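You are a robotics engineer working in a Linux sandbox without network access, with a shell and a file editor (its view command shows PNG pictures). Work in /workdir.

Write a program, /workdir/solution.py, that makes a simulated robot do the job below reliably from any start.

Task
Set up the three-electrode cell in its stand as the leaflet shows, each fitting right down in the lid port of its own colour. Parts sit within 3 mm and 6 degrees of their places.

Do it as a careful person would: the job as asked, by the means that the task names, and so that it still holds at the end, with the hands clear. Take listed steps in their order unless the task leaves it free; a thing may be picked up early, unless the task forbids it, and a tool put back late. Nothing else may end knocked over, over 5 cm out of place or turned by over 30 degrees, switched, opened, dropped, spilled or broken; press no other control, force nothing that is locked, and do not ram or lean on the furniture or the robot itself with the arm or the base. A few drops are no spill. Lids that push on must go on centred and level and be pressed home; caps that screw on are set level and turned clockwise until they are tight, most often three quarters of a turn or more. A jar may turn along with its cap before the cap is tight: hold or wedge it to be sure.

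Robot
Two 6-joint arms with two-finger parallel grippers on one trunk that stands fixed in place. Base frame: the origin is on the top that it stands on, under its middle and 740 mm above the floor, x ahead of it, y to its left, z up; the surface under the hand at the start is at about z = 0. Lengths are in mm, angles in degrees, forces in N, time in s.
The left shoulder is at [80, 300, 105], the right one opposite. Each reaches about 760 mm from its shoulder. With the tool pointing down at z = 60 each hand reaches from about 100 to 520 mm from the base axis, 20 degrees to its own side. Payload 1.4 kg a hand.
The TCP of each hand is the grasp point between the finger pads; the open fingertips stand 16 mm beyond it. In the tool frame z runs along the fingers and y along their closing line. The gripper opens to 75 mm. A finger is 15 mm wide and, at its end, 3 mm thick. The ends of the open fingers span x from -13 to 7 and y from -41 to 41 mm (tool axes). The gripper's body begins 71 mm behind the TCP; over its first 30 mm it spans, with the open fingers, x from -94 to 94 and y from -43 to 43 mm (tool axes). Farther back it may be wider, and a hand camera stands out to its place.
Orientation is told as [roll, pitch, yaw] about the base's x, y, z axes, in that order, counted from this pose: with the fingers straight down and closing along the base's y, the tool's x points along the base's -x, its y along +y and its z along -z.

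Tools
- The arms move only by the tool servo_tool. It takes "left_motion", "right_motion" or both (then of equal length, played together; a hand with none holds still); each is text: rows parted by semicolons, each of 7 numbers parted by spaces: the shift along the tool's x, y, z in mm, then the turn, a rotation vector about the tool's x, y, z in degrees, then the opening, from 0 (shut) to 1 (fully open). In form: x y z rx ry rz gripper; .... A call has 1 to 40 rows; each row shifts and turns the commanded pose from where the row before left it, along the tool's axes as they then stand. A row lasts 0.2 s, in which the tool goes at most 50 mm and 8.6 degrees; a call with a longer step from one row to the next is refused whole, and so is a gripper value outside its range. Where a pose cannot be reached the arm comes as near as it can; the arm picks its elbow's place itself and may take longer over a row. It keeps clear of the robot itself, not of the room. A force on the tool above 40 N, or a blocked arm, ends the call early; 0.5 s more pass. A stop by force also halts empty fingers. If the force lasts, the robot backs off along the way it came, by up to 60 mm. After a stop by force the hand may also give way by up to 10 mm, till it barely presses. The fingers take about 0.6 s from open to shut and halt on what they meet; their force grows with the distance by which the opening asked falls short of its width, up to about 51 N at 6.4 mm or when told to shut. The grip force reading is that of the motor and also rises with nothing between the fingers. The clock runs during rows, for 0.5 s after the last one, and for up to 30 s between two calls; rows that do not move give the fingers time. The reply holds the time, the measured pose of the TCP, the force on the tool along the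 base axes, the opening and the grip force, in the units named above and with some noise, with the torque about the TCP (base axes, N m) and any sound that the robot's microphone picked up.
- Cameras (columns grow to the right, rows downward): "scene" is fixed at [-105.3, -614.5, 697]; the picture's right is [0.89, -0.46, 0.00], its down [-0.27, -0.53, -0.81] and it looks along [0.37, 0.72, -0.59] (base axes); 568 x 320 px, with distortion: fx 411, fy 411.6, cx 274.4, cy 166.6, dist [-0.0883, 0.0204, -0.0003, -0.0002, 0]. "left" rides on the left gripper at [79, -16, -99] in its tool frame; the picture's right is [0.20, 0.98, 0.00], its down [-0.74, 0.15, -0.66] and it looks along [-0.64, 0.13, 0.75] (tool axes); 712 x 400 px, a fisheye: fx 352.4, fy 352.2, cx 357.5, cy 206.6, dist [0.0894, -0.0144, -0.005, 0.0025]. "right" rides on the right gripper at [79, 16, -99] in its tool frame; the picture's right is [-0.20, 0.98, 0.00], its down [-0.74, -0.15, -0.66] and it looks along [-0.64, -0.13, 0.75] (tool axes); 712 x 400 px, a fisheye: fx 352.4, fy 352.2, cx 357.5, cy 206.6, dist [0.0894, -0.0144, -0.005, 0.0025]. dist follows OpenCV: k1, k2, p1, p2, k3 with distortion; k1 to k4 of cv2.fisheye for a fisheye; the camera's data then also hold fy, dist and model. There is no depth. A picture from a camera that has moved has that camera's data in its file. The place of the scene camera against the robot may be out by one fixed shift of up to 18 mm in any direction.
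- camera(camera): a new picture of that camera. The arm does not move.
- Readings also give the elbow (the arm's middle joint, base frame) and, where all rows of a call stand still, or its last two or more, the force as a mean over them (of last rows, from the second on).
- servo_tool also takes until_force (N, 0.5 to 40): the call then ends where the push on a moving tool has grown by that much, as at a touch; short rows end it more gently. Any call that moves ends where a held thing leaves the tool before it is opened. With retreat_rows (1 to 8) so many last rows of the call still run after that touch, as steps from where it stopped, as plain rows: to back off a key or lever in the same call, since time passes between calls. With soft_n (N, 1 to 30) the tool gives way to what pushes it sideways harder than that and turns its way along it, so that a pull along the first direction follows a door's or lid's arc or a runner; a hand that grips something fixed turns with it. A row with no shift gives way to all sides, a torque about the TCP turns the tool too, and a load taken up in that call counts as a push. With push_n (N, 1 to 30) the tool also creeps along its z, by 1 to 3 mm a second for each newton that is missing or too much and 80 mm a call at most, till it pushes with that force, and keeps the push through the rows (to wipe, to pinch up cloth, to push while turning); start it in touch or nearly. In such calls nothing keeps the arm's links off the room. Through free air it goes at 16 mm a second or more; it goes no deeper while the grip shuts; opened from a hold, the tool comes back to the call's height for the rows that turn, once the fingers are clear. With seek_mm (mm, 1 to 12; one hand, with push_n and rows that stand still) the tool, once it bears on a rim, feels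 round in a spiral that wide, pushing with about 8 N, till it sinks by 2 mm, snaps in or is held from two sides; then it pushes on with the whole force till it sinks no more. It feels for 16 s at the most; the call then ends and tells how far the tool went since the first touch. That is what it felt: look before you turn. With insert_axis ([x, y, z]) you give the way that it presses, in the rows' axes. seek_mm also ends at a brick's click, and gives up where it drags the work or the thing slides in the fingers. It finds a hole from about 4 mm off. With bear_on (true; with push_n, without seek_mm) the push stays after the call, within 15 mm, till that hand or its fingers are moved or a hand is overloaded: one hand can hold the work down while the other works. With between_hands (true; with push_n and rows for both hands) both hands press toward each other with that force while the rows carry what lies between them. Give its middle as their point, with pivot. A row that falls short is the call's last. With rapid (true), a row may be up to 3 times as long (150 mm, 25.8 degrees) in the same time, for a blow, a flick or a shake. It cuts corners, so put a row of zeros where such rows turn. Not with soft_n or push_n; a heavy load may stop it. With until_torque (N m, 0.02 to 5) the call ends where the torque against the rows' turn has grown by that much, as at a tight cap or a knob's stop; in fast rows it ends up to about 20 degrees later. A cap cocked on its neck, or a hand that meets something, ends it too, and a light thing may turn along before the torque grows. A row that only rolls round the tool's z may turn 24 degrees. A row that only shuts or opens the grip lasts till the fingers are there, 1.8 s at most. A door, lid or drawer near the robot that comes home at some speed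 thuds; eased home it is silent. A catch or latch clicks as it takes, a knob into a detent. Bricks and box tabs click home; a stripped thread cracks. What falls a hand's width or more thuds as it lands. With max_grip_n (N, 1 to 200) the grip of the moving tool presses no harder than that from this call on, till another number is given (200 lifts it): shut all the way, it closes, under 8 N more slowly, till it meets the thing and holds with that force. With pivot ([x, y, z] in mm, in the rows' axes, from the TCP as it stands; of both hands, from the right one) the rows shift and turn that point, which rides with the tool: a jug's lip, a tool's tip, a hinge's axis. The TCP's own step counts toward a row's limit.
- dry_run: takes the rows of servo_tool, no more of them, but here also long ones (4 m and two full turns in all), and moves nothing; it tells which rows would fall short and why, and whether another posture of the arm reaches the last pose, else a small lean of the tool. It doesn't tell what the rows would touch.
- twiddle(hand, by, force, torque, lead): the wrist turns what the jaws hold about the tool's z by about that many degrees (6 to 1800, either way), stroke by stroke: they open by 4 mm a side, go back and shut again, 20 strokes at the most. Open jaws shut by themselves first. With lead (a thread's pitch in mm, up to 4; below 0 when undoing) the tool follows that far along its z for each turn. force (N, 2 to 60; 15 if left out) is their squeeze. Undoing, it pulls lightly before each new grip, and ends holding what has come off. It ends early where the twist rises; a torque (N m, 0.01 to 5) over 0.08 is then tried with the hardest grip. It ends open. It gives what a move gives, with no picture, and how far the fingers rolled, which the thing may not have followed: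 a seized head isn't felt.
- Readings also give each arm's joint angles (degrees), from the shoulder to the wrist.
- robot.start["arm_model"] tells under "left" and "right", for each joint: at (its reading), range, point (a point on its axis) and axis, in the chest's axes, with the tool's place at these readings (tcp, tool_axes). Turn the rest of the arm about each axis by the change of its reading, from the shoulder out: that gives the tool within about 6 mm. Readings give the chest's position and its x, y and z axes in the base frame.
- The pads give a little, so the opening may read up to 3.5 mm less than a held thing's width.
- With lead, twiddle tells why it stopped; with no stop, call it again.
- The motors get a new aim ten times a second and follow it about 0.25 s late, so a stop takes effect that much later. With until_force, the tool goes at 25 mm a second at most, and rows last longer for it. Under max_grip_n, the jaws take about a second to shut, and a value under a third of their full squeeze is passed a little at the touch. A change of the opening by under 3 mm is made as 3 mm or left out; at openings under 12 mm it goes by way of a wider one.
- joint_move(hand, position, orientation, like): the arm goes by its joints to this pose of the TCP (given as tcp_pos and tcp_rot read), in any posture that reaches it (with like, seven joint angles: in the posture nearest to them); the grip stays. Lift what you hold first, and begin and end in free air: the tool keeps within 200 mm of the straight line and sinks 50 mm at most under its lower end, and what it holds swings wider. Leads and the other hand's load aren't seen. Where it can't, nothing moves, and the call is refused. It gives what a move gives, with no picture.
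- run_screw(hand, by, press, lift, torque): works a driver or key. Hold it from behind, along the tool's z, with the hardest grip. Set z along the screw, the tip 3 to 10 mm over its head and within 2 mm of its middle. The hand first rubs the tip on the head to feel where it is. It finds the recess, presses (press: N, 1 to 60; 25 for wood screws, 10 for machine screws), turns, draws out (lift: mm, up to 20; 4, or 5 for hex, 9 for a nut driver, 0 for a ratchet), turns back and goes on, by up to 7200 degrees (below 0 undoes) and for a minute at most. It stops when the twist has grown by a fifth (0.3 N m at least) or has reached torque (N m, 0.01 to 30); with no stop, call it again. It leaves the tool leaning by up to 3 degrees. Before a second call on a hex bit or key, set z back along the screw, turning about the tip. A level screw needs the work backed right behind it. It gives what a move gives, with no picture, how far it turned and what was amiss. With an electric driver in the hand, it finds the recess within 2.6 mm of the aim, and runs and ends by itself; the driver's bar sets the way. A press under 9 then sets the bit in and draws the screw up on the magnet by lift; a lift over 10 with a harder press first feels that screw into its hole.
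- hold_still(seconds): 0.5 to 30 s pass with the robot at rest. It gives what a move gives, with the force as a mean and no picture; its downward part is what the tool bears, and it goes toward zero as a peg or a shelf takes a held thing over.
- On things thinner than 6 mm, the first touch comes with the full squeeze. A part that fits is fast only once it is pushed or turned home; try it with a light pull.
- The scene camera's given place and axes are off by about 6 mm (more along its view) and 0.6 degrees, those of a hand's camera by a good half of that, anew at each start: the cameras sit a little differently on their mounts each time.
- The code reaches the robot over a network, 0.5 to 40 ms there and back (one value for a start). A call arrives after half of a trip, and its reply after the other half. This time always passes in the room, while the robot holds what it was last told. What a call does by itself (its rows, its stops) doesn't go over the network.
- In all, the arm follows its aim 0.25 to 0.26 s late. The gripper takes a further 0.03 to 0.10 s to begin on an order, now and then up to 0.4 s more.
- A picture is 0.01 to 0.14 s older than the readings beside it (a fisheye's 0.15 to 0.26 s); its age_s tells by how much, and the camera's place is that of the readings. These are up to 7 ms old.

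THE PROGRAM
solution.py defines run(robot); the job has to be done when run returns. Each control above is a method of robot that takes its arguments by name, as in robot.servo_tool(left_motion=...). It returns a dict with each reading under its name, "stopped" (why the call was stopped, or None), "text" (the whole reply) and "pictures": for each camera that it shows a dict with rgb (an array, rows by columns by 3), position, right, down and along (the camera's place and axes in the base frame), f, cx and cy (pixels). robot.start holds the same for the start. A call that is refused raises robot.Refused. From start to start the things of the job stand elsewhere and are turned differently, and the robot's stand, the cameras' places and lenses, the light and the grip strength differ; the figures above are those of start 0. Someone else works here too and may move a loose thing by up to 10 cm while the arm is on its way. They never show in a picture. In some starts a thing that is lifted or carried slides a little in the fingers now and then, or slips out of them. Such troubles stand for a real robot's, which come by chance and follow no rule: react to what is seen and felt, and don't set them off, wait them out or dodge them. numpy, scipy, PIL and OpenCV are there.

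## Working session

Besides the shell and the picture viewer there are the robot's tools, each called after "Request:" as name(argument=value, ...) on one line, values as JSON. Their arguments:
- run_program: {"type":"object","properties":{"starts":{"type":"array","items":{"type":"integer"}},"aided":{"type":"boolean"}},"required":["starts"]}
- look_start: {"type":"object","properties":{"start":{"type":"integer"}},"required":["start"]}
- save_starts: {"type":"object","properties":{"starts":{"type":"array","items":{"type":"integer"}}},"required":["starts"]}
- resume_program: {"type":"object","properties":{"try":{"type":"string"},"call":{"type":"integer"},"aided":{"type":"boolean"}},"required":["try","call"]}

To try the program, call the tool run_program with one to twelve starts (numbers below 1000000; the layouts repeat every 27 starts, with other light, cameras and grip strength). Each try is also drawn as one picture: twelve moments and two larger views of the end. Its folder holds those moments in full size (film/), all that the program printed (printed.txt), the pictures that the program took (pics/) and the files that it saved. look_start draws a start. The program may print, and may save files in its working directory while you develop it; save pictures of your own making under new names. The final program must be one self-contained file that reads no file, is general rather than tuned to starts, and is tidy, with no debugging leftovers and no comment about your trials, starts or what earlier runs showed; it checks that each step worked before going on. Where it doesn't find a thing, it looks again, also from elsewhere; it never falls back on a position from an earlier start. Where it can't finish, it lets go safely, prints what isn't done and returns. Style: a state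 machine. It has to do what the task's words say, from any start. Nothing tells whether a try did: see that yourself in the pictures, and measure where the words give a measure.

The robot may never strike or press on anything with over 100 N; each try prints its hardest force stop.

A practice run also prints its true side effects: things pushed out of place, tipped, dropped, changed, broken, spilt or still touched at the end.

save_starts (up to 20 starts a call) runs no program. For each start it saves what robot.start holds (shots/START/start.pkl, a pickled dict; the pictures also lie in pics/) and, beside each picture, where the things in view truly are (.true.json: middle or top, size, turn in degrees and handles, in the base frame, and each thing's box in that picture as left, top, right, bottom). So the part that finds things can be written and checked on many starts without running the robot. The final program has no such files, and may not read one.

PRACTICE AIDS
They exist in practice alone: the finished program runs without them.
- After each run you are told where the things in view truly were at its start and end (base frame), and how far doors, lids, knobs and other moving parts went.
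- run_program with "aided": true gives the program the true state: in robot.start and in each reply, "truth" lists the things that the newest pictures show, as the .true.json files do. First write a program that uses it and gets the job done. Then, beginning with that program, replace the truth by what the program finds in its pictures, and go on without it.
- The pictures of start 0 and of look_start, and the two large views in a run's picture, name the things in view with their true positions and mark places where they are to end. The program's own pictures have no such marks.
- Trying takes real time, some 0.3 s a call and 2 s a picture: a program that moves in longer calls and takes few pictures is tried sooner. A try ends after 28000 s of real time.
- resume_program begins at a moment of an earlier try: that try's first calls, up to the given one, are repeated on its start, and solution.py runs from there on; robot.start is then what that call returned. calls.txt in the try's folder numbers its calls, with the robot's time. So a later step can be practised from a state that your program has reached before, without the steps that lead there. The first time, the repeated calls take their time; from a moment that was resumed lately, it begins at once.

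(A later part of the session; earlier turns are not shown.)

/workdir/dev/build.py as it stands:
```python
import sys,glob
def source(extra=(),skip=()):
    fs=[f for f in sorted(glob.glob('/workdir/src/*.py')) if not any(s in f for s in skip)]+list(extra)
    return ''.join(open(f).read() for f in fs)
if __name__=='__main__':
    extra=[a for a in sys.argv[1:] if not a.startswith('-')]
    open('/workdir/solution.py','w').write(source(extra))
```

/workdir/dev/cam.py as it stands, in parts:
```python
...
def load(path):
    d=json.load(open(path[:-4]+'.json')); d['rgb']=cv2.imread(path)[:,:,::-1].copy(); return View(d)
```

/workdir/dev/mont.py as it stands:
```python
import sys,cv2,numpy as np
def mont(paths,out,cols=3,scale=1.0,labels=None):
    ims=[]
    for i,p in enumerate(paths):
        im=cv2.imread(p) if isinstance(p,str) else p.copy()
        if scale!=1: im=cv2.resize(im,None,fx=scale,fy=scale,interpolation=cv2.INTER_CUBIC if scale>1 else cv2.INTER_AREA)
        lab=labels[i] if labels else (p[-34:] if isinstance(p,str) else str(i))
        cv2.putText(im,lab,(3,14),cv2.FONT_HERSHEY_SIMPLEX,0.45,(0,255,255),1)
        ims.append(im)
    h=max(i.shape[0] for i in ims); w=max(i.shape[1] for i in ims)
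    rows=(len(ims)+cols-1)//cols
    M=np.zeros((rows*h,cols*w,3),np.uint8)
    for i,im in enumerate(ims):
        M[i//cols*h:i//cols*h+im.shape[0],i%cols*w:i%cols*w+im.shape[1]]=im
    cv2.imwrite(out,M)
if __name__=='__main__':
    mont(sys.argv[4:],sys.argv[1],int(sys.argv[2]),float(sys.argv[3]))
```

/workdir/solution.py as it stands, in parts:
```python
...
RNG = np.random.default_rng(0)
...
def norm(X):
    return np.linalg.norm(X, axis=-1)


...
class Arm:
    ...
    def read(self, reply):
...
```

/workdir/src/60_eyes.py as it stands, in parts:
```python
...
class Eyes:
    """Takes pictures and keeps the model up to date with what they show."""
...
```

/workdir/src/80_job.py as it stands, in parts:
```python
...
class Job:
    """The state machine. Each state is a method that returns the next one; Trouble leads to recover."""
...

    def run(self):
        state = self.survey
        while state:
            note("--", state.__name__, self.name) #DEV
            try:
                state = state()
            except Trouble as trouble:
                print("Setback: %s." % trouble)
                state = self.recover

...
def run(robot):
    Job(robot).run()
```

View /workdir/start0/pics/000_scene.png

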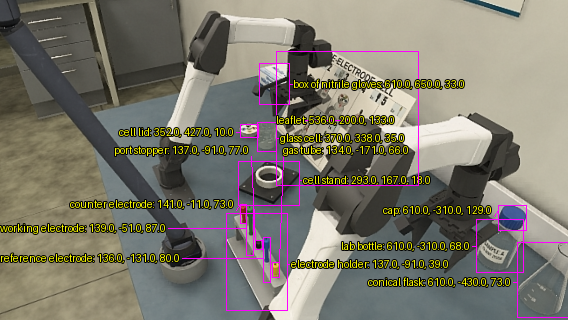

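```bash
cd /workdir; cat dev/lib.py; python3 dev/build.py dev/x_log.py; python3 -c "import solution"; cat shots/0/pics/000_scene.true.json | head -c 2500
```

```text
import sys,glob,pickle,json,os,time
sys.path.insert(0,'/workdir/dev')
for _f in sorted(glob.glob('/workdir/src/*.py')): exec(compile(open(_f).read(),_f,'exec'))
from mont import mont
np.set_printoptions(precision=2,suppress=True,linewidth=200)
class Fake:
    def __init__(s,start): s.start=start
def shot(n): return pickle.load(open(f'/workdir/shots/{n}/start.pkl','rb'))
{"time_s": 0.0, "things": [{"name": "cell stand", "centre": [293.0, 167.0, 18.0], "size": [140.0, 110.0, 35.0], "yaw": -149.0, "tilt": 0, "foot_top_z": [0.0, 35.0], "box": [238, 161, 299, 205]}, {"name": "glass cell", "centre": [370.0, 338.0, 35.0], "size": [57.0, 57.0, 70.0], "yaw": 109.0, "tilt": 0, "foot_top_z": [0.0, 70.0], "box": [257, 122, 276, 151]}, {"name": "cell lid", "centre": [352.0, 427.0, 10.0], "size": [59.0, 59.0, 20.0], "yaw": 163.0, "tilt": 0, "foot_top_z": [0.0, 20.0], "box": [240, 124, 258, 137]}, {"name": "port stopper", "centre": [137.0, -91.0, 77.0], "size": [12.0, 12.0, 32.0], "yaw": -93.0, "tilt": 0, "foot_top_z": [61.0, 93.0], "box": [255, 240, 262, 249]}, {"name": "gas tube", "centre": [134.0, -171.0, 66.0], "size": [12.0, 12.0, 100.0], "yaw": -93.0, "tilt": 0, "foot_top_z": [16.0, 116.0], "box": [272, 262, 279, 277]}, {"name": "counter electrode", "centre": [141.0, -11.0, 73.0], "size": [12.0, 12.0, 114.0], "yaw": -93.0, "tilt": 0, "foot_top_z": [16.0, 130.0], "box": [240, 204, 246, 223]}, {"name": "reference electrode", "centre": [136.0, -131.0, 80.0], "size": [12.0, 12.0, 128.0], "yaw": -93.0, "tilt": 0, "foot_top_z": [16.0, 144.0], "box": [263, 237, 270, 282]}, {"name": "working electrode", "centre": [139.0, -51.0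, 87.0], "size": [12.0, 12.0, 142.0], "yaw": -93.0, "tilt": 0, "foot_top_z": [16.0, 158.0], "box": [246, 205, 253, 255]}, {"name": "leaflet", "centre": [536.0, 200.0, 133.0], "size": [420.0, 193.0, 265.0], "yaw": -90.0, "tilt": 0, "foot_top_z": [0.0, 265.0], "box": [276, 51, 418, 185]}, {"name": "cap", "centre": [610.0, -310.0, 129.0], "size": [47.0, 47.0, 26.0], "yaw": -80.0, "tilt": 0, "foot_top_z": [116.0, 142.0], "box": [498, 205, 526, 230]}, {"name": "lab bottle", "centre": [610.0, -310.0, 68.0], "size": [70.0, 70.0, 136.0], "yaw": -80.0, "tilt": 0, "foot_top_z": [0.0, 136.0], "box": [476, 219, 523, 272]}, {"name": "conical flask", "centre": [610.0, -430.0, 73.0], "size": [84.0, 84.0, 145.0], "yaw": -90.0, "tilt": 0, "foot_top_z": [0.0, 145.0], "box": [517, 242, 574, 317]}, {"name": "electrode holder", "centre": [137.0, -91.0, 39.0], "size": [230.0, 70.0, 78.0], "yaw": -93.0, "tilt": 0, "foot_top_z": [0.0, 78.0], "box": [226, 213, 287, 310]}, {"name": "box of nitrile gloves", "centre": [610.0, 650.0, 33.0], "size": [215.0, 122.0, 66.0], "yaw": -86.0, "tilt": 0, "foot_top_z": [0.0, 66.0], "box": [259, 63, 289, 104]}]}
```

Request:
run_program(starts=[0], aided=true)

```text
start 0: the program ran to its end; ended at 183 s after 77 calls; force stops 0; side effects: none; picture: runs/013_start0/film.png
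truly, at the start (base frame, mm): cell stand middle [293.0, 167.0, 18.0], turned -149.0 degrees; glass cell middle [370.0, 338.0, 35.0], turned 109.0 degrees; cell lid middle [352.0, 427.0, 10.0], turned 163.0 degrees; port stopper middle [137.0, -91.0, 77.0], turned -93.0 degrees; gas tube middle [134.0, -171.0, 66.0], turned -93.0 degrees; counter electrode middle [141.0, -11.0, 73.0], turned -93.0 degrees; reference electrode middle [136.0, -131.0, 80.0], turned -93.0 degrees; working electrode middle [139.0, -51.0, 87.0], turned -93.0 degrees; leaflet middle [536.0, 200.0, 133.0], turned -90.0 degrees; cap middle [610.0, -310.0, 129.0], turned -80.0 degrees; lab bottle middle [610.0, -310.0, 68.0], turned -80.0 degrees; conical flask middle [610.0, -430.0, 73.0], turned -90.0 degrees; electrode holder middle [137.0, -91.0, 39.0], turned -93.0 degrees; box of nitrile gloves middle [610.0, 650.0, 33.0], turned -86.0 degrees
truly, at the end (base frame, mm): cell stand middle [293.0, 167.0, 18.0], turned -149.0 degrees; glass cell middle [292.0, 166.0, 50.0], turned 68.0 degrees; cell lid middle [293.0, 166.0, 85.0], turned -149.0 degrees; port stopper middle [137.0, -91.0, 77.0], turned -93.0 degrees; gas tube middle [134.0, -171.0, 66.0], turned -93.0 degrees; counter electrode middle [141.0, -11.0, 73.0], turned -93.0 degrees; reference electrode middle [136.0, -131.0, 80.0], turned -93.0 degrees; working electrode middle [139.0, -51.0, 87.0], turned -93.0 degrees; electrode holder middle [137.0, -91.0, 39.0], turned -93.0 degrees; cap middle [610.0, -310.0, 129.0], turned -80.0 degrees; lab bottle middle [610.0, -310.0, 68.0], turned -80.0 degrees; conical flask middle [610.0, -430.0, 73.0], turned -90.0 degrees
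Setback: the rack is not where it was.
todo ['black', 'yellow', 'red', 'blue', 'green'] calls 77 pics 27 real 305
```

```bash
cd /workdir/runs/013_start0; cat notes.txt; ls; ls pics | head -40 | tr '\n' ' '
```

```text
calls.txt
film
film.png
pics
printed.txt
solution.py
000_left.json 000_left.png 000_right.json 000_right.png 000_scene.json 000_scene.png 005_left.json 005_left.png 008_right.json 008_right.png 010_left.json 010_left.png 013_left.json 013_left.png 015_left.json 015_left.png 025_left.json 025_left.png 027_left.json 027_left.png 030_right.json 030_right.png 032_right.json 032_right.png 039_right.json 039_right.png 043_right.json 043_right.png 050_left.json 050_left.png 051_right.json 051_right.png 054_left.json 054_left.png 056_left.json 056_left.png 063_left.json 063_left.png 066_left.json 066_left.png cat: notes.txt: No such file or directory
```

View /workdir/runs/013_start0/film.png

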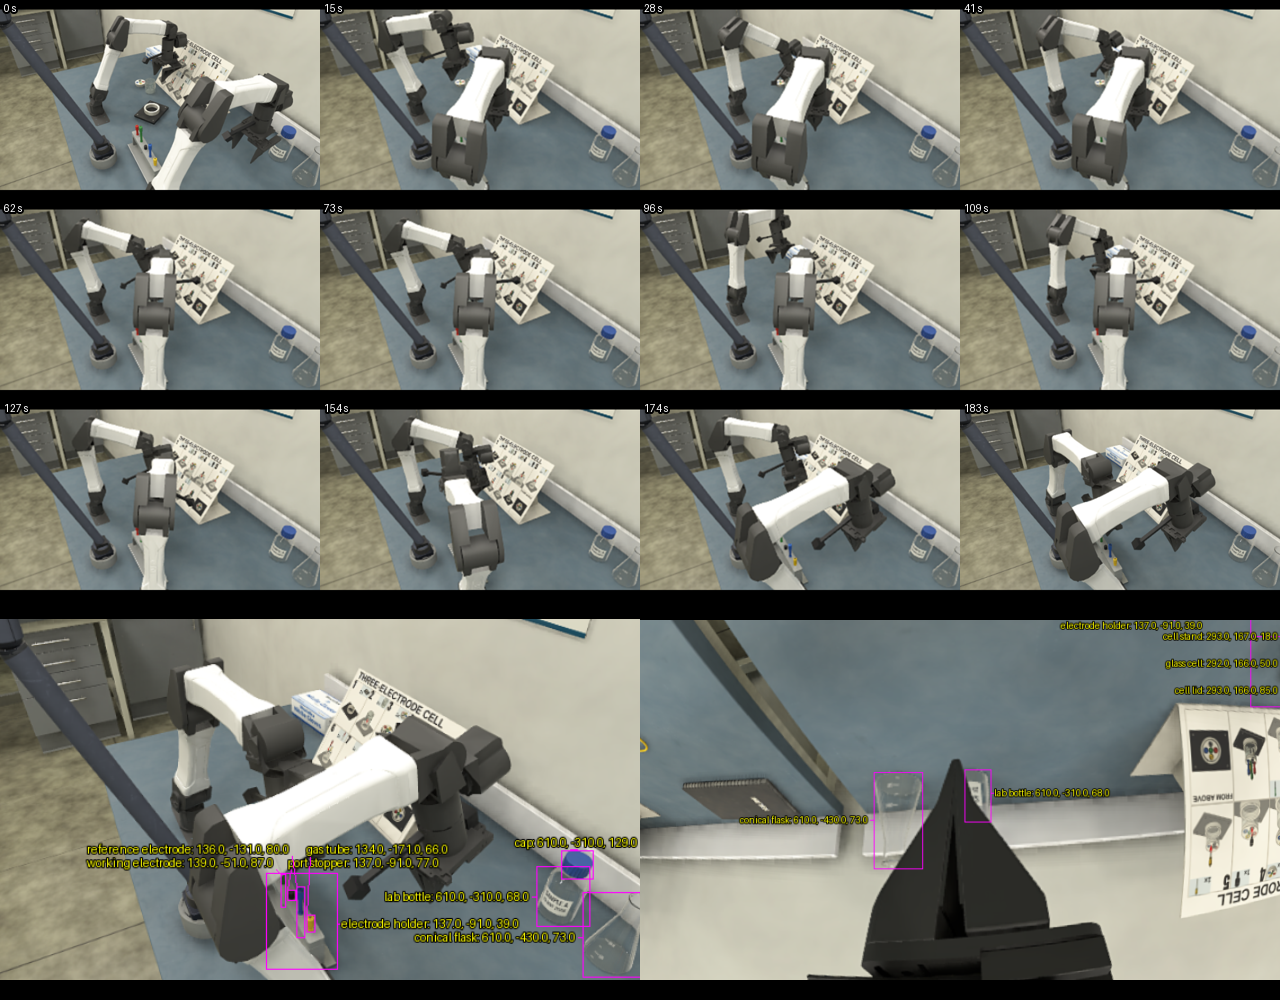

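```bash
cd /workdir/runs/013_start0; head -12 calls.txt | cut -c1-150; tail -5 calls.txt | cut -c1-150; cd /workdir; cat dev/mont.py
cat > dev/x_log.py <<'EOF'


import pickle, time, traceback, io, builtins
RESUME = None
TRUE = {'cell stand':'stand','cell lid':'lid','glass cell':'cell','electrode holder':'rack','port stopper':'black','gas tube':'yellow','counter electrode':'red','reference electrode':'blue','working electrode':'green'}
class Tap:
    def __init__(s, robot):
        s.robot, s.start, s.log, s.truth, s.base = robot, robot.start, [], {}, 0
    def __getattr__(s, name):
        def call(**kw):
            r = getattr(s.robot, name)(**kw); s.log.append((name, kw, r)); n = s.base + len(s.log)
            if r.get('stopped'): print('   STOP', n, r['stopped'])
            for w in ('thud', 'click', 'crack', 'sound', 'hear', 'out of reach'):
                if w in r.get('text', ''): print('   TEXT', n, [l for l in r['text'].split('\n') if w in l]); break
            for t in r.get('truth') or []:
                o = s.truth.get(t['name']); s.truth[t['name']] = t
                if o and t['name'] in TRUE and TRUE[t['name']] != s.job.name and norm(np.subtract(o['centre'], t['centre'])) > 1.8: print('   TRUTH moved', n, t['name'], o['centre'], t['centre'], t['tilt'])
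                if TRUE.get(t['name']) == s.job.name: note('      truth', t['centre'], t['yaw'], t['tilt'])
            return r
        return call
def freeze(job, state):
    class P(pickle.Pickler):
        def persistent_id(s, o):
            if isinstance(o, Tap): return 'tap'
            if isinstance(o, type) and globals().get(o.__name__) is o: return 'cls:' + o.__name__
            if isinstance(o, Shape): return 'shape:' + [k for k, v in SHAPES.items() if v is o][0]
    f = io.BytesIO(); P(f).dump((job, state, RNG.bit_generator.state)); return f.getvalue()
def thaw(data, tap):
    class U(pickle.Unpickler):
        def persistent_load(s, k): return tap if k == 'tap' else globals()[k[4:]] if k[:4] == 'cls:' else SHAPES[k[6:]]
    job, state, RNG.bit_generator.state = U(io.BytesIO(data)).load()
    for arm in job.arms: arm.error = job.model.x[arm.slot]
    return job, state
def run(robot, resume=None):
    tap = Tap(robot); t0 = time.time(); log = []; snaps = []; resume = resume or RESUME
    def note(*w):
        log.append(' '.join(map(str, (tap.base + len(tap.log),) + w)))
        if w[0] == '--': snaps.append((tap.base + len(tap.log), w[1], freeze(tap.job, w[1])))
    globals()['note'] = note; globals()['print'] = lambda *w: (note(*w), builtins.print(*w))[0]
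    look = Eyes.look
    def spy(self, arm):
        seen = look(self, arm); note('   look', arm.side[0], ' '.join(n[:3] + '-+'[int(v)] for n, v in seen.items())); return seen
    Eyes.look = spy
    try:
        if resume:
            tap.start, _, old = pickle.load(open('/workdir/runs/%s/log.pkl' % resume[0], 'rb'))
            tap.base, _, data = [s for s in old if s[0] == resume[1]][0]
            tap.job, state = thaw(data, tap); tap.job.run(getattr(tap.job, resume[2] if len(resume) > 2 else state))
        else:
            tap.job = Job(tap); tap.job.run(tap.job.survey)
    except Exception:
        print(traceback.format_exc()[-900:])
    Eyes.look = look
    print('todo', tap.job.todo, 'calls', len(tap.log), 'pics', sum(c[0] == 'camera' for c in tap.log), 'real %.0f cpu %.0f' % (time.time() - t0, time.process_time()))
    if type(robot).__name__ != 'Offline':
        open('notes.txt', 'w').write('\n'.join(log) + '\n'); pickle.dump((tap.start, (tap.base, tap.log), snaps), open('log.pkl', 'wb'))
    else: robot.notes = log
    return tap.job
EOF
cat > dev/build.py <<'EOF'
import sys,glob,re
def source(dev):
    s=''.join(open(f).read() for f in sorted(glob.glob('/workdir/src/*.py')))
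    if dev: return s+open('/workdir/dev/x_log.py').read()
    s=''.join(l for l in s.splitlines(True) if '#DEV' not in l)
    return re.sub(r'\n{4,}','\n\n\n',s)
if __name__=='__main__':
    a=sys.argv[1:]
    s=source(a[:1]!=['final'])
    if len(a)>1: s=s.replace('RESUME = None','RESUME = %r'%((a[0],int(a[1]),*a[2:]),))
    open('/workdir/solution.py','w').write(s)
EOF
python3 - <<'EOF'
import re
s=open('/workdir/src/80_job.py').read()
s=s.replace('''    def run(self):
        state = self.survey
        while state:''','''    def run(self, state):
        while state:''').replace('''    Job(robot).run()''','''    job = Job(robot)
    job.run(job.survey)''')
open('/workdir/src/80_job.py','w').write(s)
EOF
python3 - <<'EOF'
import cv2,glob,numpy as np
fs=sorted(glob.glob('/workdir/runs/013_start0/pics/*.png'))[3:]
print([f[-13:] for f in fs])
ims=[cv2.putText(cv2.resize(cv2.imread(f)[::-1,::-1].copy(),(400,225),interpolation=cv2.INTER_AREA),f.split('/')[-1][:5],(4,16),0,0.6,(0,255,255),2) for f in fs]
while len(ims)%4: ims.append(ims[0]*0)
cv2.imwrite('/tmp/m.png',np.vstack([np.hstack(ims[k:k+4]) for k in range(0,len(ims),4)]))
EOF
```

```text
1 3.6 s servo_tool
2 6.8 s servo_tool
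3 9.5 s servo_tool
4 9.5 s camera
5 14.7 s servo_tool
6 14.7 s camera
7 18.4 s servo_tool
8 18.4 s camera
9 21.8 s servo_tool
10 21.8 s camera
11 24.5 s servo_tool
12 24.5 s camera
73 173.7 s servo_tool
74 180.9 s servo_tool
75 180.9 s camera
76 183.1 s servo_tool
77 183.1 s camera
import sys,cv2,numpy as np
def mont(paths,out,cols=3,scale=1.0,labels=None):
    ims=[]
    for i,p in enumerate(paths):
        im=cv2.imread(p) if isinstance(p,str) else p.copy()
        if scale!=1: im=cv2.resize(im,None,fx=scale,fy=scale,interpolation=cv2.INTER_CUBIC if scale>1 else cv2.INTER_AREA)
        lab=labels[i] if labels else (p[-34:] if isinstance(p,str) else str(i))
        cv2.putText(im,lab,(3,14),cv2.FONT_HERSHEY_SIMPLEX,0.45,(0,255,255),1)
        ims.append(im)
    h=max(i.shape[0] for i in ims); w=max(i.shape[1] for i in ims)
    rows=(len(ims)+cols-1)//cols
    M=np.zeros((rows*h,cols*w,3),np.uint8)
    for i,im in enumerate(ims):
        M[i//cols*h:i//cols*h+im.shape[0],i%cols*w:i%cols*w+im.shape[1]]=im
    cv2.imwrite(out,M)
if __name__=='__main__':
    mont(sys.argv[4:],sys.argv[1],int(sys.argv[2]),float(sys.argv[3]))
['/005_left.png', '008_right.png', '/010_left.png', '/013_left.png', '/015_left.png', '/025_left.png', '/027_left.png', '030_right.png', '032_right.png', '039_right.png', '043_right.png', '/050_left.png', '051_right.png', '/054_left.png', '/056_left.png', '/063_left.png', '/066_left.png', '068_right.png', '071_right.png', '073_right.png', '076_right.png', '082_right.png', '085_right.png', '/091_left.png', '092_right.png', '/096_left.png', '/099_left.png']
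```

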